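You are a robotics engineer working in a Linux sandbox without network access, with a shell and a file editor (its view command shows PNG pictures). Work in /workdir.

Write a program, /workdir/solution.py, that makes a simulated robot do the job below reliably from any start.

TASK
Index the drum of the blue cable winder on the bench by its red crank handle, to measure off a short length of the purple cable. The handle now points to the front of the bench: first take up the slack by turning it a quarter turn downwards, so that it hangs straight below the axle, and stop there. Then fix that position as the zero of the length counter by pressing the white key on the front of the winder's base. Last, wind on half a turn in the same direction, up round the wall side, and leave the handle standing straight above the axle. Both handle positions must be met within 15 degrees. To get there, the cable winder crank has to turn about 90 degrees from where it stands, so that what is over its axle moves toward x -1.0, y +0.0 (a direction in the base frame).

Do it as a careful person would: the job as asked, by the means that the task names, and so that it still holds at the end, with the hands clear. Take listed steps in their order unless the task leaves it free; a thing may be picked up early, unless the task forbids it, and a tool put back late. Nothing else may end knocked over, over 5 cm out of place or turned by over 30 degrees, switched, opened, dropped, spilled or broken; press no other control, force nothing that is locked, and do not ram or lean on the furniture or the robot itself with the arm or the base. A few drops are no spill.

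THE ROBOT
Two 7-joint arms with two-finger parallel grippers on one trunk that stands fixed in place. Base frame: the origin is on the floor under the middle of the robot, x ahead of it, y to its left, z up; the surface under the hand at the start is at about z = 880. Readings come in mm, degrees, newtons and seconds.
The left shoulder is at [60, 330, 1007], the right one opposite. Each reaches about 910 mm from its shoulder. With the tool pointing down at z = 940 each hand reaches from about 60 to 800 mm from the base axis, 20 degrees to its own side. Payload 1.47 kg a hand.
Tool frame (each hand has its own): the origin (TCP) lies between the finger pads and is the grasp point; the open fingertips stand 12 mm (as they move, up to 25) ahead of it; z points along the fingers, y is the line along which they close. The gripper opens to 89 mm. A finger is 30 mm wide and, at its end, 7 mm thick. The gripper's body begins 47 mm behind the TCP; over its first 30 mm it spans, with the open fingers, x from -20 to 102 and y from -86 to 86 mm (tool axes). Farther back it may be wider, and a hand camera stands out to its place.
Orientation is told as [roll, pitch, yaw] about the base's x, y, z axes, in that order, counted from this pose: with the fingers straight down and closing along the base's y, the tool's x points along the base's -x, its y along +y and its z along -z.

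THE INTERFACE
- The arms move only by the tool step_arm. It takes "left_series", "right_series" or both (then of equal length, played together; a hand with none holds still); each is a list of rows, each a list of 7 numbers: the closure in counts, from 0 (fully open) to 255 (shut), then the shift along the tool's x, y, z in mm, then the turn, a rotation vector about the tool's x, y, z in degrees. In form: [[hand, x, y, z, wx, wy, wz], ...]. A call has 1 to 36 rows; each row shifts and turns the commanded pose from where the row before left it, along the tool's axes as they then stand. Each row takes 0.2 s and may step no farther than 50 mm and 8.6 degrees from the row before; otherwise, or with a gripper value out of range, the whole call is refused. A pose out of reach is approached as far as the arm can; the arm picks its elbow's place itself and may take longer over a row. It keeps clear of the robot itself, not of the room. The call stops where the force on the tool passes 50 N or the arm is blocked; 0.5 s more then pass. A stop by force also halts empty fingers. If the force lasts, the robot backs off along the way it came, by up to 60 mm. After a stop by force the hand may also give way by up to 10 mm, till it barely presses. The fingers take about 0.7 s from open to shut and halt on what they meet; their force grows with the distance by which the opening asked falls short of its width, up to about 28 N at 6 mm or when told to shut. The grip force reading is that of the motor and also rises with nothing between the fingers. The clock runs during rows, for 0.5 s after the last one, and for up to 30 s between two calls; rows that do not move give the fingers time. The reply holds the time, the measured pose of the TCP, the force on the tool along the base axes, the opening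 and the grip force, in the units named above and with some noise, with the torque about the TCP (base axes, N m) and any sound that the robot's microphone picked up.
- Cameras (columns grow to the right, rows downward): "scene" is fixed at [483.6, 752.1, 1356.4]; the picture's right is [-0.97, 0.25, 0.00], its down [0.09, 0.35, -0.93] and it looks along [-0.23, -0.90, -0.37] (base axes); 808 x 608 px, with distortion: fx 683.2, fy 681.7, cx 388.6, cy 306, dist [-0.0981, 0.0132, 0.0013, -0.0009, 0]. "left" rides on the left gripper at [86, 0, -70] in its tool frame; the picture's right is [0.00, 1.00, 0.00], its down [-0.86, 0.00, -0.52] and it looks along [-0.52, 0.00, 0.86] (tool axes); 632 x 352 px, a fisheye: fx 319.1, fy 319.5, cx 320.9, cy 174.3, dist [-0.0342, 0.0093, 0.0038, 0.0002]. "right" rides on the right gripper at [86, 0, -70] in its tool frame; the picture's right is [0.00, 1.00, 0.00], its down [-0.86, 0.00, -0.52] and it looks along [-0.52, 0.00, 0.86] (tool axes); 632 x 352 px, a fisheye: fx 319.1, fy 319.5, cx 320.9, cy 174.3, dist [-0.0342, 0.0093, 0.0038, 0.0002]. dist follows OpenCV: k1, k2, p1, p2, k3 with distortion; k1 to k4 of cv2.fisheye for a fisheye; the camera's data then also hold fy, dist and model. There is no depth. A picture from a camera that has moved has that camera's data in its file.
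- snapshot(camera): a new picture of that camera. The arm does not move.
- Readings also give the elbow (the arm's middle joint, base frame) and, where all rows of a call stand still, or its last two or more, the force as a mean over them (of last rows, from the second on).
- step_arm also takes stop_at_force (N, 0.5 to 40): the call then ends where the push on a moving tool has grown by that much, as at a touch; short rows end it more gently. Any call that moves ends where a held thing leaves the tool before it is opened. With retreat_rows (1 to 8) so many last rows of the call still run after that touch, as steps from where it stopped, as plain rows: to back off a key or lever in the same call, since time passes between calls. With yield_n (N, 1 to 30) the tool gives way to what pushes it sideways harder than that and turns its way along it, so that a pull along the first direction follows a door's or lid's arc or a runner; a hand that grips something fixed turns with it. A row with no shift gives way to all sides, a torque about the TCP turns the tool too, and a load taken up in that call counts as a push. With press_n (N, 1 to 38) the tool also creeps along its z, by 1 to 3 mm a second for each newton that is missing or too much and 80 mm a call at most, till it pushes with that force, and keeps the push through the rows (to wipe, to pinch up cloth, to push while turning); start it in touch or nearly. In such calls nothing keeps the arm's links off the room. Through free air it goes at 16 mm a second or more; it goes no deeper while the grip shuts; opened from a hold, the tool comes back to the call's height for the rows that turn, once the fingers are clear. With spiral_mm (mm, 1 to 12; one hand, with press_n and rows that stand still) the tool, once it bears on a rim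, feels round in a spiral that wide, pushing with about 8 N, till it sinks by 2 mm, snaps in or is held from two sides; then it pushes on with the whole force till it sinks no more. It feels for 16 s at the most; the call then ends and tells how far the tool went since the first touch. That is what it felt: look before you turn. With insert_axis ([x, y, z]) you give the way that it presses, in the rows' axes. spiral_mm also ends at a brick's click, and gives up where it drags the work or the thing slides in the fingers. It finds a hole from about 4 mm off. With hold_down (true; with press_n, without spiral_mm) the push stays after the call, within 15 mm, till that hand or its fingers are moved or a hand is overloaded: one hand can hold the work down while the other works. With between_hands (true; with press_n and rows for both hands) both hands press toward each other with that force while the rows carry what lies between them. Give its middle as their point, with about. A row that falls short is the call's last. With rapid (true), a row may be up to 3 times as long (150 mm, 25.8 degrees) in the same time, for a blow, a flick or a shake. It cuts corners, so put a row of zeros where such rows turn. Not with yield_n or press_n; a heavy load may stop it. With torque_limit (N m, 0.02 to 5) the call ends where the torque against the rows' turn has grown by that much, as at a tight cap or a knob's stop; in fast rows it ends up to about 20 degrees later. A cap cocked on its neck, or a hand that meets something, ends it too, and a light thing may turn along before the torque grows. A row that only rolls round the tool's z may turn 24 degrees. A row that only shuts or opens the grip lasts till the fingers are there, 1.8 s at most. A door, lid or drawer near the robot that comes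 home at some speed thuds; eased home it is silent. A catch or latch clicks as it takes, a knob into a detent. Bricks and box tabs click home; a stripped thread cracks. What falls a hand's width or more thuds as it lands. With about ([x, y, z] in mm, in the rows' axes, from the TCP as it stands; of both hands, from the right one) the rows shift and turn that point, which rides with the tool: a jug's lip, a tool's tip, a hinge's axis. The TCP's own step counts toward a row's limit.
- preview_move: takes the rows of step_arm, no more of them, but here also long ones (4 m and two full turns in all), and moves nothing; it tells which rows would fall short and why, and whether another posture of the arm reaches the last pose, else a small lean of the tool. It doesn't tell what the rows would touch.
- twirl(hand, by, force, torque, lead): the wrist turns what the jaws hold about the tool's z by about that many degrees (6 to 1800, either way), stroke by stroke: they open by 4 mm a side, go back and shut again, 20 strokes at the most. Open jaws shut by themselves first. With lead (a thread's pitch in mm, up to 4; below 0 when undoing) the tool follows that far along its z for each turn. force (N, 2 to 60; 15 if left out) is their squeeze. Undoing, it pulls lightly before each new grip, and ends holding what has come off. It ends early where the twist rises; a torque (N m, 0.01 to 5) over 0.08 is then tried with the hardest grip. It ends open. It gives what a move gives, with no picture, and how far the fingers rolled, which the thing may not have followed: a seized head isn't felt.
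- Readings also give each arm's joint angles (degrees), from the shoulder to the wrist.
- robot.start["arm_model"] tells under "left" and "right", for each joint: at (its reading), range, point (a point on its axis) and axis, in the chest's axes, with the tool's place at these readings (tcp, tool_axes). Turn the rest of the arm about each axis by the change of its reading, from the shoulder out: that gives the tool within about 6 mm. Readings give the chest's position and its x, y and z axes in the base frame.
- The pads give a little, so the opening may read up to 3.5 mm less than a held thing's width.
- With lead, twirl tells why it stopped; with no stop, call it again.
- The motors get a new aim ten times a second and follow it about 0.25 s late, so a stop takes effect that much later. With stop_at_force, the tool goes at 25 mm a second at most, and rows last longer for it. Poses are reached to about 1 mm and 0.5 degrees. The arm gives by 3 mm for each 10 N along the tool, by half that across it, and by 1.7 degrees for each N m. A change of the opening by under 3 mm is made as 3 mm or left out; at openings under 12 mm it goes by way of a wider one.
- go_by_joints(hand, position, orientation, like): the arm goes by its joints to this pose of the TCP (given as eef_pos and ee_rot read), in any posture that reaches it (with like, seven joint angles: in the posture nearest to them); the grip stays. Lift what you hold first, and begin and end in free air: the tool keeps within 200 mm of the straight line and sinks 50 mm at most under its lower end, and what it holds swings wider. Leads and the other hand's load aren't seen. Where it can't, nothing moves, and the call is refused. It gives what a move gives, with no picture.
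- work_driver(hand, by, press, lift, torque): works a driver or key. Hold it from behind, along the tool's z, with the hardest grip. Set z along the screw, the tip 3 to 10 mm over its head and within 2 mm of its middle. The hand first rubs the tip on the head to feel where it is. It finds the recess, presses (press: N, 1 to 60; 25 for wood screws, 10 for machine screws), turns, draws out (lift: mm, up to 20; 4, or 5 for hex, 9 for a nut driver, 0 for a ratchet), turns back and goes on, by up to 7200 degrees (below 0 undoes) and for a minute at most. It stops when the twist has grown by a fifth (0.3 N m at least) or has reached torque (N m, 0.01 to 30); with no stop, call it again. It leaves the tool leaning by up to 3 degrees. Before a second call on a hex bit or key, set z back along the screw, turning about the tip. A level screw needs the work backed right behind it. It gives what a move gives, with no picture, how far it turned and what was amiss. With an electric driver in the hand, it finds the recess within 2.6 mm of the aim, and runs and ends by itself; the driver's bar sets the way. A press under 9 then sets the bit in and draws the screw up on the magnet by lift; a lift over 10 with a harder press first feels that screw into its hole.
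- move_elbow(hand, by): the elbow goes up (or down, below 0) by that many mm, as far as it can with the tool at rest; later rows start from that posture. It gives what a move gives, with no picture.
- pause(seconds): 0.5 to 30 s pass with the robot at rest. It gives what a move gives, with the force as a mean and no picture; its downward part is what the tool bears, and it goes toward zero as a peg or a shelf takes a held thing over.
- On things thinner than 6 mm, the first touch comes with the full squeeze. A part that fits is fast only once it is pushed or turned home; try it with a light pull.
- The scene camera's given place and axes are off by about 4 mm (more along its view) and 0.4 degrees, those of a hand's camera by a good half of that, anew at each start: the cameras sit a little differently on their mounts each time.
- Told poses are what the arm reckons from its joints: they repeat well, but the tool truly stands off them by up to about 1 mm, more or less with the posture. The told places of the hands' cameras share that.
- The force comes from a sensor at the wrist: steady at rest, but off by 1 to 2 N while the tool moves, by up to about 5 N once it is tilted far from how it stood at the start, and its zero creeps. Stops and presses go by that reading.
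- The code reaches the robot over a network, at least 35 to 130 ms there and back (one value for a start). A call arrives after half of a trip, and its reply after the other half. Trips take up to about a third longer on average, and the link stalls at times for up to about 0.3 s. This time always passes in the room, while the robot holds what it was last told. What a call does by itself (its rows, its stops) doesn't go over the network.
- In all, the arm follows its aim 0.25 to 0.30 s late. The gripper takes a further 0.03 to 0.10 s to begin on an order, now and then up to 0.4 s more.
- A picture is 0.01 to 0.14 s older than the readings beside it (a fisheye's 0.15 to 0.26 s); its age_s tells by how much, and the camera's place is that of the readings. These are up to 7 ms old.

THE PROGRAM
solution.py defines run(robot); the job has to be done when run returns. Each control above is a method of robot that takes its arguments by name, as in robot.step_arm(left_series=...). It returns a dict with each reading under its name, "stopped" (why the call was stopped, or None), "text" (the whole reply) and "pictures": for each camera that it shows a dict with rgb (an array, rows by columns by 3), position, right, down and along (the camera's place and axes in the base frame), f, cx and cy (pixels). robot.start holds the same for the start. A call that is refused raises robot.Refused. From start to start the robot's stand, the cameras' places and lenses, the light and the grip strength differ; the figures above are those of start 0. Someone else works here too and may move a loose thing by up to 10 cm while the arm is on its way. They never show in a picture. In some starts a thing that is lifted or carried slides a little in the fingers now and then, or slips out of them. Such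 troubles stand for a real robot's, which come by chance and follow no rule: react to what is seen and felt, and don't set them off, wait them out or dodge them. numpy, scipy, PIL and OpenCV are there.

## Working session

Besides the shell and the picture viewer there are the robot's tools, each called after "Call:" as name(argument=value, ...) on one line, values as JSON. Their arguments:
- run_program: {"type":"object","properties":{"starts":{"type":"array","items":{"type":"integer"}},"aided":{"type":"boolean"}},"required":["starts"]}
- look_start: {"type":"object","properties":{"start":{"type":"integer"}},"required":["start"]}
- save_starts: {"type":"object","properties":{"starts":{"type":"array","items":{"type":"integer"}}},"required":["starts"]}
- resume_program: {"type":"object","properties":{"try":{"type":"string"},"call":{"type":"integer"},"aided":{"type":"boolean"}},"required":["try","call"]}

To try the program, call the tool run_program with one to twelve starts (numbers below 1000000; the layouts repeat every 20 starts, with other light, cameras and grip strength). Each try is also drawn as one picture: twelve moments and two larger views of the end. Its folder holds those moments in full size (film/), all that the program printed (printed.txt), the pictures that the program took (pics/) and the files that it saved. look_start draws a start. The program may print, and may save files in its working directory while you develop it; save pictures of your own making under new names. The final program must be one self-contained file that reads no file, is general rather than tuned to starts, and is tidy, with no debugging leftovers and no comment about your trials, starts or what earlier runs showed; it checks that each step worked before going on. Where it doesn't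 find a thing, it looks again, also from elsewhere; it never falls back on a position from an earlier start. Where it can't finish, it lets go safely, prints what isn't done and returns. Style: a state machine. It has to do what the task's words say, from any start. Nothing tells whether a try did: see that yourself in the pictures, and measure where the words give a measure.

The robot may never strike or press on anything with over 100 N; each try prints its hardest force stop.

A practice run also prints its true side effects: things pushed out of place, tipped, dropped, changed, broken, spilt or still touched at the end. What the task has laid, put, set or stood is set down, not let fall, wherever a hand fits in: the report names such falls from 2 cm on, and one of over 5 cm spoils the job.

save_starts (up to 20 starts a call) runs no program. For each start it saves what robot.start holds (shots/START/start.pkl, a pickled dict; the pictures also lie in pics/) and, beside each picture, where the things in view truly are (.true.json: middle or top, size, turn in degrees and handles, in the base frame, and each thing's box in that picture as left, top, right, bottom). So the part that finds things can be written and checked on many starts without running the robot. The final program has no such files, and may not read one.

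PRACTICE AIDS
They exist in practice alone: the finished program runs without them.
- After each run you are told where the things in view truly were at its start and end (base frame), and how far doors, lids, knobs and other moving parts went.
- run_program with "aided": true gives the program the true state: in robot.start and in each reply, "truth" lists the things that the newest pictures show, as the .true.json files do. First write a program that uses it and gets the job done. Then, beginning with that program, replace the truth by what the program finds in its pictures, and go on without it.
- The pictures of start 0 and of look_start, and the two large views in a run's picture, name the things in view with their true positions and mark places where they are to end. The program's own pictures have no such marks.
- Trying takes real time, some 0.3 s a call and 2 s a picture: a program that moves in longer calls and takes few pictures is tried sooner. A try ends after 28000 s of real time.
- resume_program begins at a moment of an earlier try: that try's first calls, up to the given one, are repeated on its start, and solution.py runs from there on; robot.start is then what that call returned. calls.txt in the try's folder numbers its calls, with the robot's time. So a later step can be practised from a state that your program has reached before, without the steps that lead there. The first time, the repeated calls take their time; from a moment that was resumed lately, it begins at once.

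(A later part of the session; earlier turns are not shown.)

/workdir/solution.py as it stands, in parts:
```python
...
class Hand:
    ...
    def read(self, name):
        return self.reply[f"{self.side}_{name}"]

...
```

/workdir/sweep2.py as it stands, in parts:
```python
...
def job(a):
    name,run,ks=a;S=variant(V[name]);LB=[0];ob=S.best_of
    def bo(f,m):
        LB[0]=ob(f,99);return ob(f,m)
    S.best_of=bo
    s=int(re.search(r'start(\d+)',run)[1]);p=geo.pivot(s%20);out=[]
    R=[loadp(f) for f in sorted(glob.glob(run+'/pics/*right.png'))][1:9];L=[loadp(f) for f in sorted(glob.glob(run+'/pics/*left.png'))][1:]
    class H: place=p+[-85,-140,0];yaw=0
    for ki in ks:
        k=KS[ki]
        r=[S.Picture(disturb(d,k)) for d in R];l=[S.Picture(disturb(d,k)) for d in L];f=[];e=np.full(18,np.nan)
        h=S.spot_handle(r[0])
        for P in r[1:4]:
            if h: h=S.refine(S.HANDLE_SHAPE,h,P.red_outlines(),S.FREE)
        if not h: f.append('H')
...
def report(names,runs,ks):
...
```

Call:
run_program(starts=[61235,61236,61237,61238,61239,777000,777001,777002,777003,900104,900105,900106])

```text
start 61235: the program ran to its end; ended at 102 s after 78 calls; force stops 0; side effects: none; picture: runs/013_start61235/film.png
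truly, at the start (base frame, mm): cable winder crank middle [499.0, 28.0, 1062.0], turned to 90.0 degrees (shut 0.0, open 360.0); cable winder zero key middle [445.0, 150.0, 902.0], slid to -0.0 (shut 0.0, open 3.0); worn power lead second plug middle [456.0, 260.0, 897.0], turned -90.0 degrees; worn power lead first plug middle [456.0, 330.0, 897.0], turned -90.0 degrees; power lead second plug middle [456.0, 405.0, 897.0], turned -90.0 degrees; converter box middle [786.0, -88.0, 1363.0], turned -87.0 degrees
truly, at the end (base frame, mm): cable winder crank middle [500.0, 28.0, 1063.0], turned to 359.4 degrees (shut 0.0, open 360.0); cable winder zero key middle [445.0, 150.0, 902.0], slid to -0.0 (shut 0.0, open 3.0); converter box middle [789.0, -252.0, 1363.0], turned -88.0 degrees; worn power lead second plug middle [456.0, 260.0, 897.0], turned -90.0 degrees; converter box middle [786.0, -88.0, 1363.0], turned -87.0 degrees; worn power lead first plug middle [456.0, 330.0, 897.0], turned -90.0 degrees; power lead second plug middle [456.0, 405.0, 897.0], turned -90.0 degrees; converter box middle [787.0, -404.0, 1363.0], turned -93.0 degrees; power lead first plug middle [456.0, 475.0, 897.0], turned -90.0 degrees; converter box middle [787.0, 69.0, 1363.0], turned -92.0 degrees; crimp press left die middle [510.0, -488.0, 987.0], slid to -0.0 (shut 0.0, open 7.0); converter box middle [786.0, 64.0, 1389.0], turned -85.0 degrees; crimp press right die middle [510.0, -532.0, 987.0], slid to -0.0 (shut 0.0, open 7.0); crimp press lever middle [578.0, -610.0, 1141.0], turned to -0.0 degrees (shut 0.0, open 75.0)
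truly, parts that move: cable winder crank turns from 0 (shut) to 360 (open) degrees: 90 at the start, 89.8 to 359.4 on the way, 359.4 at the end; cable winder zero key slides from 0 (shut) to 3 (open) mm: -0 at the start, -0 to 3 on the way, -0 at the end; crimp press left die slides from 0 (shut) to 7 (open) mm: -0 at the start, -0 to -0 on the way, -0 at the end; crimp press right die slides from 0 (shut) to 7 (open) mm: -0 at the start, -0 to -0 on the way, -0 at the end; crimp press lever turns from 0 (shut) to 75 (open) degrees: -0 at the start, -0 to -0 on the way, -0 at the end; safety tester start key slides from 0 (shut) to 3 (open) mm: -0 at the start, -0 to -0 on the way, -0 at the end
The red handle is at [ 418. -111. 1061.].
The handle stands at 88.3 degrees.
The handle stands at 179.3 degrees.
The white key is at [445. 151. 906.].
Key pressed. Click heard: True. Counter reads zero: True.
The handle stands at 179.3 degrees.
The handle stands at 359.9 degrees.
All three steps are done.

start 61236: the program ran to its end; ended at 102 s after 78 calls; force stops 0; side effects: none; picture: runs/013_start61236/film.png
truly, at the start (base frame, mm): cable winder crank middle [549.0, 28.0, 1062.0], turned to 90.0 degrees (shut 0.0, open 360.0); cable winder zero key middle [495.0, 150.0, 902.0], slid to -0.0 (shut 0.0, open 3.0); worn power lead second plug middle [506.0, 260.0, 897.0], turned -90.0 degrees; worn power lead first plug middle [506.0, 330.0, 897.0], turned -90.0 degrees; power lead second plug middle [506.0, 405.0, 897.0], turned -90.0 degrees
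truly, at the end (base frame, mm): cable winder crank middle [550.0, 28.0, 1063.0], turned to 361.1 degrees (shut 0.0, open 360.0); cable winder zero key middle [495.0, 150.0, 902.0], slid to -0.0 (shut 0.0, open 3.0); converter box middle [839.0, -252.0, 1363.0], turned -88.0 degrees; worn power lead second plug middle [506.0, 260.0, 897.0], turned -90.0 degrees; converter box middle [836.0, -88.0, 1363.0], turned -87.0 degrees; worn power lead first plug middle [506.0, 330.0, 897.0], turned -90.0 degrees; power lead second plug middle [506.0, 405.0, 897.0], turned -90.0 degrees; converter box middle [837.0, -404.0, 1363.0], turned -93.0 degrees; converter box middle [837.0, 70.0, 1363.0], turned -92.0 degrees; power lead first plug middle [506.0, 475.0, 897.0], turned -90.0 degrees; converter box middle [836.0, 65.0, 1389.0], turned -85.0 degrees; crimp press right die middle [560.0, -532.0, 987.0], slid to -0.0 (shut 0.0, open 7.0); crimp press lever middle [629.0, -610.0, 1141.0], turned to -0.0 degrees (shut 0.0, open 75.0)
truly, parts that move: cable winder crank turns from 0 (shut) to 360 (open) degrees: 90 at the start, 89.4 to 361.1 on the way, 361.1 at the end; cable winder zero key slides from 0 (shut) to 3 (open) mm: -0 at the start, -0 to 3 on the way, -0 at the end; crimp press left die slides from 0 (shut) to 7 (open) mm: -0 at the start, -0 to -0 on the way, -0 at the end; crimp press right die slides from 0 (shut) to 7 (open) mm: -0 at the start, -0 to -0 on the way, -0 at the end; crimp press lever turns from 0 (shut) to 75 (open) degrees: -0 at the start, -0 to -0 on the way, -0 at the end; safety tester start key slides from 0 (shut) to 3 (open) mm: -0 at the start, -0 to -0 on the way, -0 at the end
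The red handle is at [ 464. -110. 1060.].
The handle stands at 88.1 degrees.
The handle stands at 178.1 degrees.
The white key is at [495. 151. 905.].
Key pressed. Click heard: True. Counter reads zero: True.
The handle stands at 178.1 degrees.
The handle stands at 358.2 degrees.
All three steps are done.

start 61237: the program ran to its end; ended at 102 s after 76 calls; force stops 0; side effects: none; picture: runs/013_start61237/film.png
truly, at the start (base frame, mm): cable winder crank middle [499.0, -22.0, 1062.0], turned to 90.0 degrees (shut 0.0, open 360.0); cable winder zero key middle [445.0, 100.0, 902.0], slid to -0.0 (shut 0.0, open 3.0); worn power lead second plug middle [456.0, 210.0, 897.0], turned -90.0 degrees; worn power lead first plug middle [456.0, 280.0, 897.0], turned -90.0 degrees
truly, at the end (base frame, mm): cable winder crank middle [500.0, -22.0, 1063.0], turned to 360.0 degrees (shut 0.0, open 360.0); cable winder zero key middle [445.0, 100.0, 902.0], slid to -0.0 (shut 0.0, open 3.0); converter box middle [789.0, -302.0, 1363.0], turned -88.0 degrees; worn power lead second plug middle [456.0, 210.0, 897.0], turned -90.0 degrees; converter box middle [786.0, -138.0, 1363.0], turned -87.0 degrees; worn power lead first plug middle [456.0, 280.0, 897.0], turned -90.0 degrees; power lead second plug middle [456.0, 355.0, 897.0], turned -90.0 degrees; converter box middle [787.0, -454.0, 1363.0], turned -93.0 degrees; power lead first plug middle [456.0, 425.0, 897.0], turned -90.0 degrees; converter box middle [787.0, 19.0, 1363.0], turned -92.0 degrees; converter box middle [786.0, 14.0, 1389.0], turned -85.0 degrees; crimp press right die middle [510.0, -582.0, 987.0], slid to -0.0 (shut 0.0, open 7.0); crimp press lever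 middle [578.0, -660.0, 1141.0], turned to -0.0 degrees (shut 0.0, open 75.0)
truly, parts that move: cable winder crank turns from 0 (shut) to 360 (open) degrees: 90 at the start, 88.8 to 360 on the way, 360 at the end; cable winder zero key slides from 0 (shut) to 3 (open) mm: -0 at the start, -0 to 3 on the way, -0 at the end; crimp press left die slides from 0 (shut) to 7 (open) mm: -0 at the start, -0 to -0 on the way, -0 at the end; crimp press right die slides from 0 (shut) to 7 (open) mm: -0 at the start, -0 to -0 on the way, -0 at the end; crimp press lever turns from 0 (shut) to 75 (open) degrees: -0 at the start, -0 to -0 on the way, -0 at the end; safety tester start key slides from 0 (shut) to 3 (open) mm: -0 at the start, -0 to -0 on the way, -0 at the end
The red handle is at [ 418. -160. 1052.].
The handle stands at 88.3 degrees.
The handle stands at 177.6 degrees.
The white key is at [446. 101. 899.].
Key pressed. Click heard: True. Counter reads zero: True.
The handle stands at 177.6 degrees.
The handle stands at 359.2 degrees.
All three steps are done.

start 61238: the program ran to its end; ended at 100 s after 77 calls; force stops 0; side effects: none; picture: runs/013_start61238/film.png
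truly, at the start (base frame, mm): cable winder crank middle [499.0, 28.0, 1062.0], turned to 90.0 degrees (shut 0.0, open 360.0); cable winder zero key middle [445.0, 150.0, 902.0], slid to -0.0 (shut 0.0, open 3.0); worn power lead second plug middle [456.0, 260.0, 897.0], turned -90.0 degrees; worn power lead first plug middle [456.0, 330.0, 897.0], turned -90.0 degrees; power lead second plug middle [456.0, 405.0, 897.0], turned -90.0 degrees; crimp press left die middle [510.0, -488.0, 987.0], slid to -0.0 (shut 0.0, open 7.0)
truly, at the end (base frame, mm): cable winder crank middle [500.0, 28.0, 1063.0], turned to 360.2 degrees (shut 0.0, open 360.0); cable winder zero key middle [445.0, 150.0, 902.0], slid to -0.0 (shut 0.0, open 3.0); converter box middle [789.0, -252.0, 1363.0], turned -88.0 degrees; worn power lead second plug middle [456.0, 260.0, 897.0], turned -90.0 degrees; converter box middle [786.0, -88.0, 1363.0], turned -87.0 degrees; worn power lead first plug middle [456.0, 330.0, 897.0], turned -90.0 degrees; power lead second plug middle [456.0, 405.0, 897.0], turned -90.0 degrees; converter box middle [787.0, -404.0, 1363.0], turned -93.0 degrees; converter box middle [787.0, 70.0, 1363.0], turned -92.0 degrees; power lead first plug middle [456.0, 475.0, 897.0], turned -90.0 degrees; converter box middle [786.0, 65.0, 1389.0], turned -85.0 degrees; crimp press right die middle [510.0, -532.0, 987.0], slid to -0.0 (shut 0.0, open 7.0); crimp press lever middle [579.0, -610.0, 1141.0], turned to -0.0 degrees (shut 0.0, open 75.0)
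truly, parts that move: cable winder crank turns from 0 (shut) to 360 (open) degrees: 90 at the start, 90 to 360.2 on the way, 360.2 at the end; cable winder zero key slides from 0 (shut) to 3 (open) mm: -0 at the start, -0 to 3 on the way, -0 at the end; crimp press left die slides from 0 (shut) to 7 (open) mm: -0 at the start, -0 to -0 on the way, -0 at the end; crimp press right die slides from 0 (shut) to 7 (open) mm: -0 at the start, -0 to -0 on the way, -0 at the end; crimp press lever turns from 0 (shut) to 75 (open) degrees: -0 at the start, -0 to -0 on the way, -0 at the end; safety tester start key slides from 0 (shut) to 3 (open) mm: -0 at the start, -0 to -0 on the way, -0 at the end
The red handle is at [ 416. -110. 1056.].
The handle stands at 90.7 degrees.
The handle stands at 180.4 degrees.
The white key is at [441. 149. 908.].
Key pressed. Click heard: True. Counter reads zero: True.
The handle stands at 180.3 degrees.
The handle stands at 361.3 degrees.
All three steps are done.

start 61239: the program ran to its end; ended at 101 s after 76 calls; force stops 0; side effects: none; picture: runs/013_start61239/film.png
truly, at the start (base frame, mm): cable winder crank middle [499.0, 28.0, 1062.0], turned to 90.0 degrees (shut 0.0, open 360.0); cable winder zero key middle [445.0, 150.0, 902.0], slid to -0.0 (shut 0.0, open 3.0); worn power lead second plug middle [456.0, 260.0, 897.0], turned -90.0 degrees
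truly, at the end (base frame, mm): cable winder crank middle [500.0, 28.0, 1063.0], turned to 359.8 degrees (shut 0.0, open 360.0); cable winder zero key middle [445.0, 150.0, 902.0], slid to -0.0 (shut 0.0, open 3.0); converter box middle [789.0, -252.0, 1363.0], turned -88.0 degrees; worn power lead second plug middle [456.0, 260.0, 897.0], turned -90.0 degrees; converter box middle [786.0, -88.0, 1363.0], turned -87.0 degrees; worn power lead first plug middle [456.0, 330.0, 897.0], turned -90.0 degrees; power lead second plug middle [456.0, 405.0, 897.0], turned -90.0 degrees; converter box middle [787.0, -404.0, 1363.0], turned -93.0 degrees; converter box middle [787.0, 69.0, 1363.0], turned -92.0 degrees; power lead first plug middle [456.0, 475.0, 897.0], turned -90.0 degrees; converter box middle [786.0, 64.0, 1389.0], turned -85.0 degrees; crimp press right die middle [510.0, -532.0, 987.0], slid to -0.0 (shut 0.0, open 7.0)
truly, parts that move: cable winder crank turns from 0 (shut) to 360 (open) degrees: 90 at the start, 89.7 to 359.8 on the way, 359.8 at the end; cable winder zero key slides from 0 (shut) to 3 (open) mm: -0 at the start, -0 to 3 on the way, -0 at the end; crimp press left die slides from 0 (shut) to 7 (open) mm: -0 at the start, -0 to -0 on the way, -0 at the end; crimp press right die slides from 0 (shut) to 7 (open) mm: -0 at the start, -0 to -0 on the way, -0 at the end; crimp press lever turns from 0 (shut) to 75 (open) degrees: -0 at the start, -0 to -0 on the way, -0 at the end; safety tester start key slides from 0 (shut) to 3 (open) mm: -0 at the start, -0 to -0 on the way, -0 at the end
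The red handle is at [ 416. -111. 1061.].
The handle stands at 90.0 degrees.
The handle stands at 179.9 degrees.
The white key is at [449. 150. 898.].
Key pressed. Click heard: True. Counter reads zero: True.
The handle stands at 179.9 degrees.
The handle stands at 360.0 degrees.
All three steps are done.

start 777000: the program ran to its end; ended at 100 s after 75 calls; force stops 0; side effects: none; picture: runs/013_start777000/film.png
truly, at the start (base frame, mm): cable winder crank middle [499.0, 78.0, 1062.0], turned to 90.0 degrees (shut 0.0, open 360.0); cable winder zero key middle [445.0, 200.0, 902.0], slid to -0.0 (shut 0.0, open 3.0); worn power lead second plug middle [456.0, 310.0, 897.0], turned -90.0 degrees; worn power lead first plug middle [456.0, 380.0, 897.0], turned -90.0 degrees; power lead second plug middle [456.0, 455.0, 897.0], turned -90.0 degrees; crimp press left die middle [510.0, -438.0, 987.0], slid to -0.0 (shut 0.0, open 7.0); converter box middle [786.0, -38.0, 1363.0], turned -87.0 degrees; power lead first plug middle [456.0, 525.0, 897.0], turned -90.0 degrees
truly, at the end (base frame, mm): cable winder crank middle [500.0, 78.0, 1063.0], turned to 358.5 degrees (shut 0.0, open 360.0); cable winder zero key middle [445.0, 200.0, 902.0], slid to -0.0 (shut 0.0, open 3.0); converter box middle [789.0, -202.0, 1363.0], turned -88.0 degrees; worn power lead second plug middle [456.0, 310.0, 897.0], turned -90.0 degrees; converter box middle [786.0, -38.0, 1363.0], turned -87.0 degrees; worn power lead first plug middle [456.0, 380.0, 897.0], turned -90.0 degrees; power lead second plug middle [456.0, 455.0, 897.0], turned -90.0 degrees; converter box middle [787.0, -354.0, 1363.0], turned -93.0 degrees; converter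 box middle [787.0, 119.0, 1363.0], turned -92.0 degrees; power lead first plug middle [456.0, 525.0, 897.0], turned -90.0 degrees; converter box middle [786.0, 114.0, 1389.0], turned -85.0 degrees; crimp press right die middle [510.0, -482.0, 987.0], slid to -0.0 (shut 0.0, open 7.0)
truly, parts that move: cable winder crank turns from 0 (shut) to 360 (open) degrees: 90 at the start, 89.8 to 358.5 on the way, 358.5 at the end; cable winder zero key slides from 0 (shut) to 3 (open) mm: -0 at the start, -0 to 3 on the way, -0 at the end; crimp press left die slides from 0 (shut) to 7 (open) mm: -0 at the start, -0 to -0 on the way, -0 at the end; crimp press right die slides from 0 (shut) to 7 (open) mm: -0 at the start, -0 to -0 on the way, -0 at the end; crimp press lever turns from 0 (shut) to 75 (open) degrees: -0 at the start, -0 to -0 on the way, -0 at the end; safety tester start key slides from 0 (shut) to 3 (open) mm: -0 at the start, -0 to -0 on the way, -0 at the end
The red handle is at [ 417.  -61. 1058.].
The handle stands at 90.3 degrees.
The handle stands at 179.4 degrees.
The white key is at [447. 198. 902.].
Key pressed. Click heard: True. Counter reads zero: True.
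The handle stands at 179.3 degrees.
The handle stands at 359.4 degrees.
All three steps are done.

start 777001: the program ran to its end; ended at 95 s after 76 calls; force stops 0; side effects: none; picture: runs/013_start777001/film.png
truly, at the start (base frame, mm): cable winder crank middle [549.0, 28.0, 1062.0], turned to 90.0 degrees (shut 0.0, open 360.0); cable winder zero key middle [495.0, 150.0, 902.0], slid to -0.0 (shut 0.0, open 3.0); worn power lead second plug middle [506.0, 260.0, 897.0], turned -90.0 degrees; worn power lead first plug middle [506.0, 330.0, 897.0], turned -90.0 degrees; power lead second plug middle [506.0, 405.0, 897.0], turned -90.0 degrees
truly, at the end (base frame, mm): cable winder crank middle [550.0, 28.0, 1063.0], turned to 360.6 degrees (shut 0.0, open 360.0); cable winder zero key middle [495.0, 150.0, 902.0], slid to -0.0 (shut 0.0, open 3.0); worn power lead second plug middle [506.0, 260.0, 897.0], turned -90.0 degrees; converter box middle [836.0, -88.0, 1363.0], turned -87.0 degrees; worn power lead first plug middle [506.0, 330.0, 897.0], turned -90.0 degrees; power lead second plug middle [506.0, 405.0, 897.0], turned -90.0 degrees; converter box middle [837.0, -404.0, 1363.0], turned -93.0 degrees; power lead first plug middle [506.0, 475.0, 897.0], turned -90.0 degrees; converter box middle [837.0, 69.0, 1363.0], turned -92.0 degrees; converter box middle [836.0, 64.0, 1389.0], turned -85.0 degrees; crimp press right die middle [560.0, -532.0, 987.0], slid to -0.0 (shut 0.0, open 7.0); crimp press lever middle [628.0, -610.0, 1141.0], turned to -0.0 degrees (shut 0.0, open 75.0)
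truly, parts that move: cable winder crank turns from 0 (shut) to 360 (open) degrees: 90 at the start, 90 to 360.6 on the way, 360.6 at the end; cable winder zero key slides from 0 (shut) to 3 (open) mm: -0 at the start, -0 to 3 on the way, -0 at the end; crimp press left die slides from 0 (shut) to 7 (open) mm: -0 at the start, -0 to -0 on the way, -0 at the end; crimp press right die slides from 0 (shut) to 7 (open) mm: -0 at the start, -0 to -0 on the way, -0 at the end; crimp press lever turns from 0 (shut) to 75 (open) degrees: -0 at the start, -0 to -0 on the way, -0 at the end; safety tester start key slides from 0 (shut) to 3 (open) mm: -0 at the start, -0 to -0 on the way, -0 at the end
The red handle is at [ 467. -113. 1056.].
The handle stands at 90.0 degrees.
The handle stands at 180.9 degrees.
The white key is at [496. 151. 899.].
Key pressed. Click heard: True. Counter reads zero: True.
The handle stands at 180.8 degrees.
The handle stands at 361.3 degrees.
All three steps are done.

start 777002: the program ran to its end; ended at 100 s after 76 calls; force stops 0; side effects: none; picture: runs/013_start777002/film.png
truly, at the start (base frame, mm): cable winder crank middle [499.0, -22.0, 1062.0], turned to 90.0 degrees (shut 0.0, open 360.0); cable winder zero key middle [445.0, 100.0, 902.0], slid to -0.0 (shut 0.0, open 3.0); worn power lead second plug middle [456.0, 210.0, 897.0], turned -90.0 degrees; converter box middle [786.0, -138.0, 1363.0], turned -87.0 degrees; worn power lead first plug middle [456.0, 280.0, 897.0], turned -90.0 degrees
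truly, at the end (base frame, mm): cable winder crank middle [500.0, -22.0, 1063.0], turned to 358.0 degrees (shut 0.0, open 360.0); cable winder zero key middle [445.0, 100.0, 902.0], slid to -0.0 (shut 0.0, open 3.0); converter box middle [789.0, -302.0, 1363.0], turned -88.0 degrees; worn power lead second plug middle [456.0, 210.0, 897.0], turned -90.0 degrees; converter box middle [786.0, -138.0, 1363.0], turned -87.0 degrees; worn power lead first plug middle [456.0, 280.0, 897.0], turned -90.0 degrees; power lead second plug middle [456.0, 355.0, 897.0], turned -90.0 degrees; converter box middle [787.0, -454.0, 1363.0], turned -93.0 degrees; converter box middle [787.0, 19.0, 1363.0], turned -92.0 degrees; power lead first plug middle [456.0, 425.0, 897.0], turned -90.0 degrees; converter box middle [786.0, 14.0, 1389.0], turned -85.0 degrees; crimp press right die middle [510.0, -582.0, 987.0], slid to -0.0 (shut 0.0, open 7.0)
truly, parts that move: cable winder crank turns from 0 (shut) to 360 (open) degrees: 90 at the start, 89.4 to 358 on the way, 358 at the end; cable winder zero key slides from 0 (shut) to 3 (open) mm: -0 at the start, -0 to 3 on the way, -0 at the end; crimp press left die slides from 0 (shut) to 7 (open) mm: -0 at the start, -0 to -0 on the way, -0 at the end; crimp press right die slides from 0 (shut) to 7 (open) mm: -0 at the start, -0 to -0 on the way, -0 at the end; crimp press lever turns from 0 (shut) to 75 (open) degrees: -0 at the start, -0 to -0 on the way, -0 at the end; safety tester start key slides from 0 (shut) to 3 (open) mm: -0 at the start, -0 to -0 on the way, -0 at the end
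The red handle is at [ 418. -161. 1060.].
The handle stands at 90.3 degrees.
The handle stands at 179.7 degrees.
The white key is at [446.  97. 901.].
Key pressed. Click heard: True. Counter reads zero: True.
The handle stands at 179.7 degrees.
The handle stands at 358.5 degrees.
All three steps are done.

start 777003: the program ran to its end; ended at 102 s after 78 calls; force stops 0; side effects: none; picture: runs/013_start777003/film.png
truly, at the start (base frame, mm): cable winder crank middle [499.0, 28.0, 1062.0], turned to 90.0 degrees (shut 0.0, open 360.0); cable winder zero key middle [445.0, 150.0, 902.0], slid to -0.0 (shut 0.0, open 3.0); worn power lead second plug middle [456.0, 260.0, 897.0], turned -90.0 degrees; worn power lead first plug middle [456.0, 330.0, 897.0], turned -90.0 degrees
truly, at the end (base frame, mm): cable winder crank middle [500.0, 28.0, 1063.0], turned to 358.9 degrees (shut 0.0, open 360.0); cable winder zero key middle [445.0, 150.0, 902.0], slid to -0.0 (shut 0.0, open 3.0); worn power lead second plug middle [456.0, 260.0, 897.0], turned -90.0 degrees; converter box middle [786.0, -88.0, 1363.0], turned -87.0 degrees; worn power lead first plug middle [456.0, 330.0, 897.0], turned -90.0 degrees; power lead second plug middle [456.0, 405.0, 897.0], turned -90.0 degrees; converter box middle [787.0, -404.0, 1363.0], turned -93.0 degrees; converter box middle [787.0, 70.0, 1363.0], turned -92.0 degrees; power lead first plug middle [456.0, 475.0, 897.0], turned -90.0 degrees; converter box middle [786.0, 65.0, 1389.0], turned -85.0 degrees; crimp press right die middle [510.0, -532.0, 987.0], slid to -0.0 (shut 0.0, open 7.0)
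truly, parts that move: cable winder crank turns from 0 (shut) to 360 (open) degrees: 90 at the start, 89.8 to 358.9 on the way, 358.9 at the end; cable winder zero key slides from 0 (shut) to 3 (open) mm: -0 at the start, -0 to 3 on the way, -0 at the end; crimp press left die slides from 0 (shut) to 7 (open) mm: -0 at the start, -0 to -0 on the way, -0 at the end; crimp press right die slides from 0 (shut) to 7 (open) mm: -0 at the start, -0 to -0 on the way, -0 at the end; crimp press lever turns from 0 (shut) to 75 (open) degrees: -0 at the start, -0 to -0 on the way, -0 at the end; safety tester start key slides from 0 (shut) to 3 (open) mm: -0 at the start, -0 to -0 on the way, -0 at the end
The red handle is at [ 416. -111. 1062.].
The handle stands at 91.0 degrees.
The handle stands at 180.4 degrees.
The white key is at [443. 151. 902.].
Key pressed. Click heard: True. Counter reads zero: True.
The handle stands at 180.5 degrees.
The handle stands at 359.6 degrees.
All three steps are done.

start 900104: the program ran to its end; ended at 100 s after 75 calls; force stops 0; side effects: none; picture: runs/013_start900104/film.png
truly, at the start (base frame, mm): cable winder crank middle [499.0, 78.0, 1062.0], turned to 90.0 degrees (shut 0.0, open 360.0); cable winder zero key middle [445.0, 200.0, 902.0], slid to -0.0 (shut 0.0, open 3.0); worn power lead second plug middle [456.0, 310.0, 897.0], turned -90.0 degrees; worn power lead first plug middle [456.0, 380.0, 897.0], turned -90.0 degrees; power lead second plug middle [456.0, 455.0, 897.0], turned -90.0 degrees
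truly, at the end (base frame, mm): cable winder crank middle [500.0, 78.0, 1063.0], turned to 358.1 degrees (shut 0.0, open 360.0); cable winder zero key middle [445.0, 200.0, 902.0], slid to -0.0 (shut 0.0, open 3.0); converter box middle [789.0, -202.0, 1363.0], turned -88.0 degrees; worn power lead second plug middle [456.0, 310.0, 897.0], turned -90.0 degrees; converter box middle [786.0, -38.0, 1363.0], turned -87.0 degrees; worn power lead first plug middle [456.0, 380.0, 897.0], turned -90.0 degrees; power lead second plug middle [456.0, 455.0, 897.0], turned -90.0 degrees; converter box middle [787.0, -354.0, 1363.0], turned -93.0 degrees; converter box middle [787.0, 119.0, 1363.0], turned -92.0 degrees; power lead first plug middle [456.0, 525.0, 897.0], turned -90.0 degrees; converter box middle [786.0, 114.0, 1389.0], turned -85.0 degrees; crimp press left die middle [510.0, -438.0, 987.0], slid to -0.0 (shut 0.0, open 7.0); crimp press right die middle [510.0, -482.0, 987.0], slid to -0.0 (shut 0.0, open 7.0)
truly, parts that move: cable winder crank turns from 0 (shut) to 360 (open) degrees: 90 at the start, 90 to 358.1 on the way, 358.1 at the end; cable winder zero key slides from 0 (shut) to 3 (open) mm: -0 at the start, -0 to 3 on the way, -0 at the end; crimp press left die slides from 0 (shut) to 7 (open) mm: -0 at the start, -0 to -0 on the way, -0 at the end; crimp press right die slides from 0 (shut) to 7 (open) mm: -0 at the start, -0 to -0 on the way, -0 at the end; crimp press lever turns from 0 (shut) to 75 (open) degrees: -0 at the start, -0 to -0 on the way, -0 at the end; safety tester start key slides from 0 (shut) to 3 (open) mm: -0 at the start, -0 to -0 on the way, -0 at the end
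The red handle is at [ 418.  -61. 1056.].
The handle stands at 90.0 degrees.
The handle stands at 180.2 degrees.
The white key is at [448. 197. 901.].
Key pressed. Click heard: True. Counter reads zero: True.
The handle stands at 180.0 degrees.
The handle stands at 359.6 degrees.
All three steps are done.

start 900105: the program ran to its end; ended at 98 s after 77 calls; force stops 0; side effects: none; picture: runs/013_start900105/film.png
truly, at the start (base frame, mm): cable winder crank middle [549.0, 28.0, 1062.0], turned to 90.0 degrees (shut 0.0, open 360.0); cable winder zero key middle [495.0, 150.0, 902.0], slid to -0.0 (shut 0.0, open 3.0); worn power lead second plug middle [506.0, 260.0, 897.0], turned -90.0 degrees
truly, at the end (base frame, mm): cable winder crank middle [550.0, 28.0, 1063.0], turned to 360.5 degrees (shut 0.0, open 360.0); cable winder zero key middle [495.0, 150.0, 902.0], slid to -0.0 (shut 0.0, open 3.0); converter box middle [839.0, -252.0, 1363.0], turned -88.0 degrees; worn power lead second plug middle [506.0, 260.0, 897.0], turned -90.0 degrees; converter box middle [836.0, -88.0, 1363.0], turned -87.0 degrees; worn power lead first plug middle [506.0, 330.0, 897.0], turned -90.0 degrees; power lead second plug middle [506.0, 405.0, 897.0], turned -90.0 degrees; converter box middle [837.0, -404.0, 1363.0], turned -93.0 degrees; power lead first plug middle [506.0, 475.0, 897.0], turned -90.0 degrees; converter box middle [837.0, 69.0, 1363.0], turned -92.0 degrees; converter box middle [836.0, 64.0, 1389.0], turned -85.0 degrees; crimp press right die middle [560.0, -532.0, 987.0], slid to -0.0 (shut 0.0, open 7.0); crimp press lever middle [628.0, -610.0, 1141.0], turned to -0.0 degrees (shut 0.0, open 75.0)
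truly, parts that move: cable winder crank turns from 0 (shut) to 360 (open) degrees: 90 at the start, 89.9 to 360.5 on the way, 360.5 at the end; cable winder zero key slides from 0 (shut) to 3 (open) mm: -0 at the start, -0 to 3 on the way, -0 at the end; crimp press left die slides from 0 (shut) to 7 (open) mm: -0 at the start, -0 to -0 on the way, -0 at the end; crimp press right die slides from 0 (shut) to 7 (open) mm: -0 at the start, -0 to -0 on the way, -0 at the end; crimp press lever turns from 0 (shut) to 75 (open) degrees: -0 at the start, -0 to -0 on the way, -0 at the end; safety tester start key slides from 0 (shut) to 3 (open) mm: -0 at the start, -0 to -0 on the way, -0 at the end
The red handle is at [ 465. -111. 1058.].
The handle stands at 89.8 degrees.
The handle stands at 180.2 degrees.
The white key is at [495. 150. 902.].
Key pressed. Click heard: True. Counter reads zero: True.
The handle stands at 180.3 degrees.
The handle stands at 360.4 degrees.
All three steps are done.

start 900106: the program ran to its end; ended at 102 s after 77 calls; force stops 0; side effects: none; picture: runs/013_start900106/film.png
truly, at the start (base frame, mm): cable winder crank middle [499.0, -22.0, 1062.0], turned to 90.0 degrees (shut 0.0, open 360.0); cable winder zero key middle [445.0, 100.0, 902.0], slid to -0.0 (shut 0.0, open 3.0); worn power lead second plug middle [456.0, 210.0, 897.0], turned -90.0 degrees; worn power lead first plug middle [456.0, 280.0, 897.0], turned -90.0 degrees; power lead second plug middle [456.0, 355.0, 897.0], turned -90.0 degrees
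truly, at the end (base frame, mm): cable winder crank middle [500.0, -22.0, 1063.0], turned to 358.7 degrees (shut 0.0, open 360.0); cable winder zero key middle [445.0, 100.0, 902.0], slid to -0.0 (shut 0.0, open 3.0); converter box middle [789.0, -302.0, 1363.0], turned -88.0 degrees; worn power lead second plug middle [456.0, 210.0, 897.0], turned -90.0 degrees; converter box middle [786.0, -138.0, 1363.0], turned -87.0 degrees; worn power lead first plug middle [456.0, 280.0, 897.0], turned -90.0 degrees; power lead second plug middle [456.0, 355.0, 897.0], turned -90.0 degrees; converter box middle [787.0, -454.0, 1363.0], turned -93.0 degrees; power lead first plug middle [456.0, 425.0, 897.0], turned -90.0 degrees; converter box middle [787.0, 19.0, 1363.0], turned -92.0 degrees; converter box middle [786.0, 14.0, 1389.0], turned -85.0 degrees; crimp press right die middle [510.0, -582.0, 987.0], slid to -0.0 (shut 0.0, open 7.0); crimp press lever middle [578.0, -660.0, 1141.0], turned to -0.0 degrees (shut 0.0, open 75.0)
truly, parts that move: cable winder crank turns from 0 (shut) to 360 (open) degrees: 90 at the start, 89.2 to 358.7 on the way, 358.7 at the end; cable winder zero key slides from 0 (shut) to 3 (open) mm: -0 at the start, -0 to 3 on the way, -0 at the end; crimp press left die slides from 0 (shut) to 7 (open) mm: -0 at the start, -0 to -0 on the way, -0 at the end; crimp press right die slides from 0 (shut) to 7 (open) mm: -0 at the start, -0 to -0 on the way, -0 at the end; crimp press lever turns from 0 (shut) to 75 (open) degrees: -0 at the start, -0 to -0 on the way, -0 at the end; safety tester start key slides from 0 (shut) to 3 (open) mm: -0 at the start, -0 to -0 on the way, -0 at the end
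The red handle is at [ 416. -160. 1054.].
The handle stands at 88.7 degrees.
The handle stands at 178.6 degrees.
The white key is at [443. 100. 903.].
Key pressed. Click heard: True. Counter reads zero: True.
The handle stands at 178.7 degrees.
The handle stands at 357.9 degrees.
All three steps are done.
```

```bash
cd /workdir && cmp solution.py runs/013_start900106/solution.py && cmp solution.py runs/012_start4022/solution.py && echo "same file as tried" && grep -n "#" solution.py && python - <<'EOF'
import sweep2,glob,re,cv2,numpy as np
sweep2.SRC=open('solution.py').read()
runs=sorted(glob.glob('runs/01[23]_start*'))
sweep2.report(['v3'],runs,[0])
tiles=[]
for run in sorted(glob.glob('runs/013_start*')):
    R=sorted(glob.glob(run+'/pics/*right.png'));L=sorted(glob.glob(run+'/pics/*left.png'))
    row=[cv2.resize(cv2.imread(f),(212,118),interpolation=cv2.INTER_AREA) for f in (R[-2],)]
    row+=[cv2.resize(cv2.imread(L[-1])[90:300,130:506],(212,118),interpolation=cv2.INTER_AREA),cv2.resize(cv2.imread(R[-1]),(212,118),interpolation=cv2.INTER_AREA)]
    t=np.hstack(row);cv2.putText(t,run.split('start')[1],(3,14),0,.5,(0,255,255),1);tiles.append(t)
cv2.imwrite('view_final.png',np.hstack([np.vstack(tiles[:6]),np.vstack(tiles[6:])]))
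EOF
```

```text
same file as tried
14:# The winder's own axes: x toward the wall, y along the axle from the handle to the key, z up.
26:HAND_YAW = {"left": 20.0, "right": -20.0}  # keeps the last joints away from their limits
27:FINGERTIP = np.array([3.0, 6.0, 24.0])  # on the low edge of the shut, leaning fingers (tool axes)
28:GRIP_LEAN = 25.0  # the wrist leans toward the axle, which keeps the hand camera off the bench
29:GRIP_OFFSET, STAND_OFF = 10.0, 70.0  # from the handle's middle, out along the axle
30:WRIST_WOUND = 90.0  # the last joint, before the hand swings level; leaves it the whole turn
32:KEY_LEAN = [-22.0, -15.0]  # about x and y: away from the drum and its post
33:KEY_VIEW = 115.0  # how far back along the fingers the key and the counter are looked at
67:# ---------------------------------------------------------------- seeing
224:# ---------------------------------------------------------------- moving
336:# ---------------------------------------------------------------- the job
377:    # States
490:    # Looking
537:    # The right hand at the crank
562:    # The left hand at the key
             cx    cy    cz    yw    mf    m1    m2    m3    r1    r2    r3    kx    ky    kz    km    eR    eL
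v3 []
    mean [  0.2  -1.6   0.4   0.2   0.6   0.6   0.6   0.8   2.1  -1.6   1.7   0.8   0.7  -2.0   0.4   0.0   0.0]
    sd   [  0.9   1.1   0.6   0.3   0.1   0.1   0.1   0.1   1.7   1.6   2.1   1.7   1.7   1.3   0.0   0.0   0.0]
    max  [  2.0   3.7   1.5   0.8   0.7   0.8   0.9   1.0   5.3   5.9   6.1   4.9   3.8   5.4   0.6   0.0   0.0]
    4022 [  1.2   0.7   1.0   0.4   0.6   0.6   0.4   0.7  -0.2  -2.5  -1.4   1.2  -0.6  -1.9   0.4   0.0   0.0]
```

View /workdir/view_final.png

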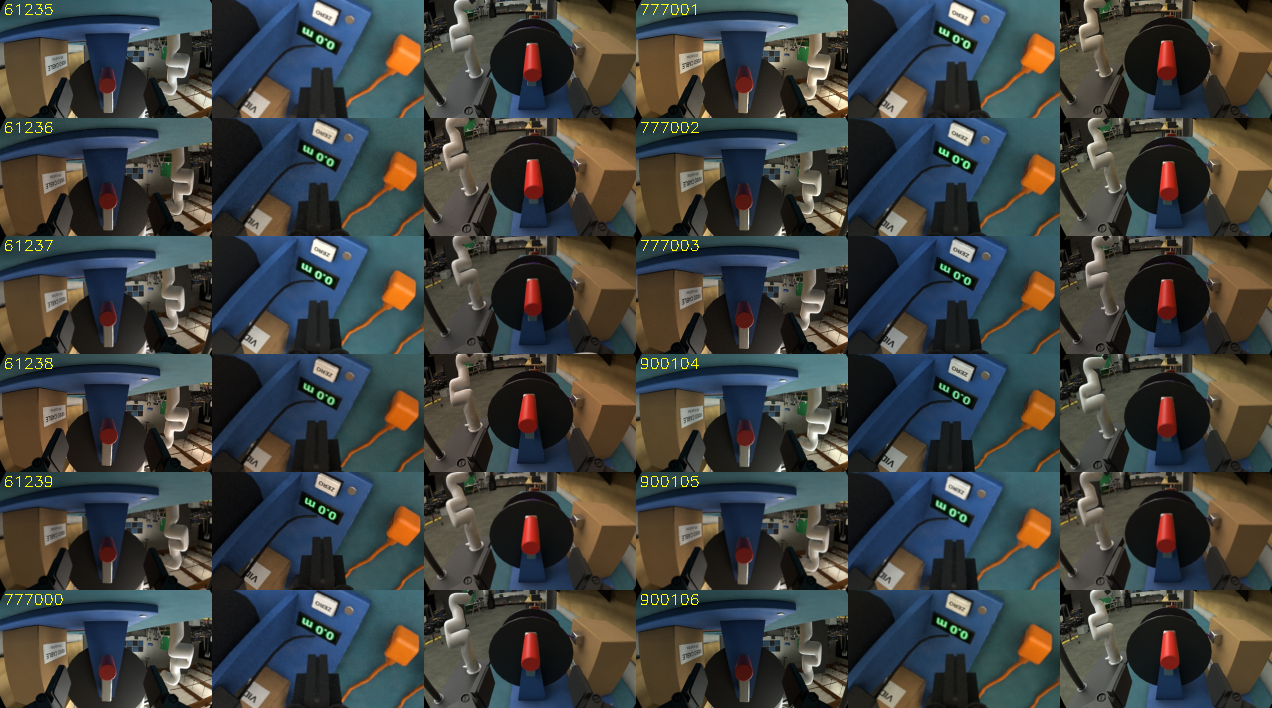

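View /workdir/runs/013_start900106/film.png

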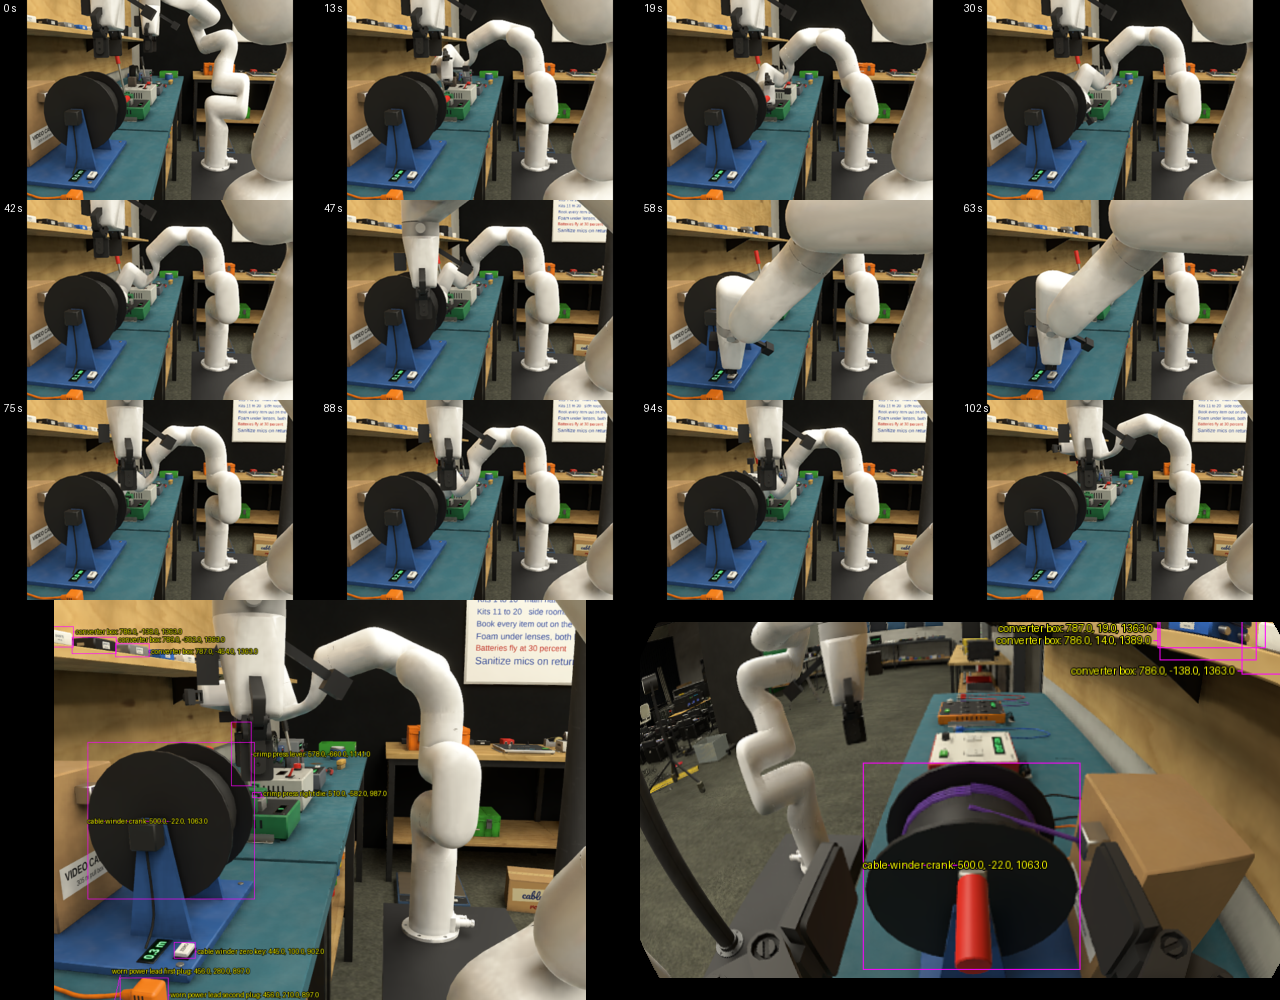

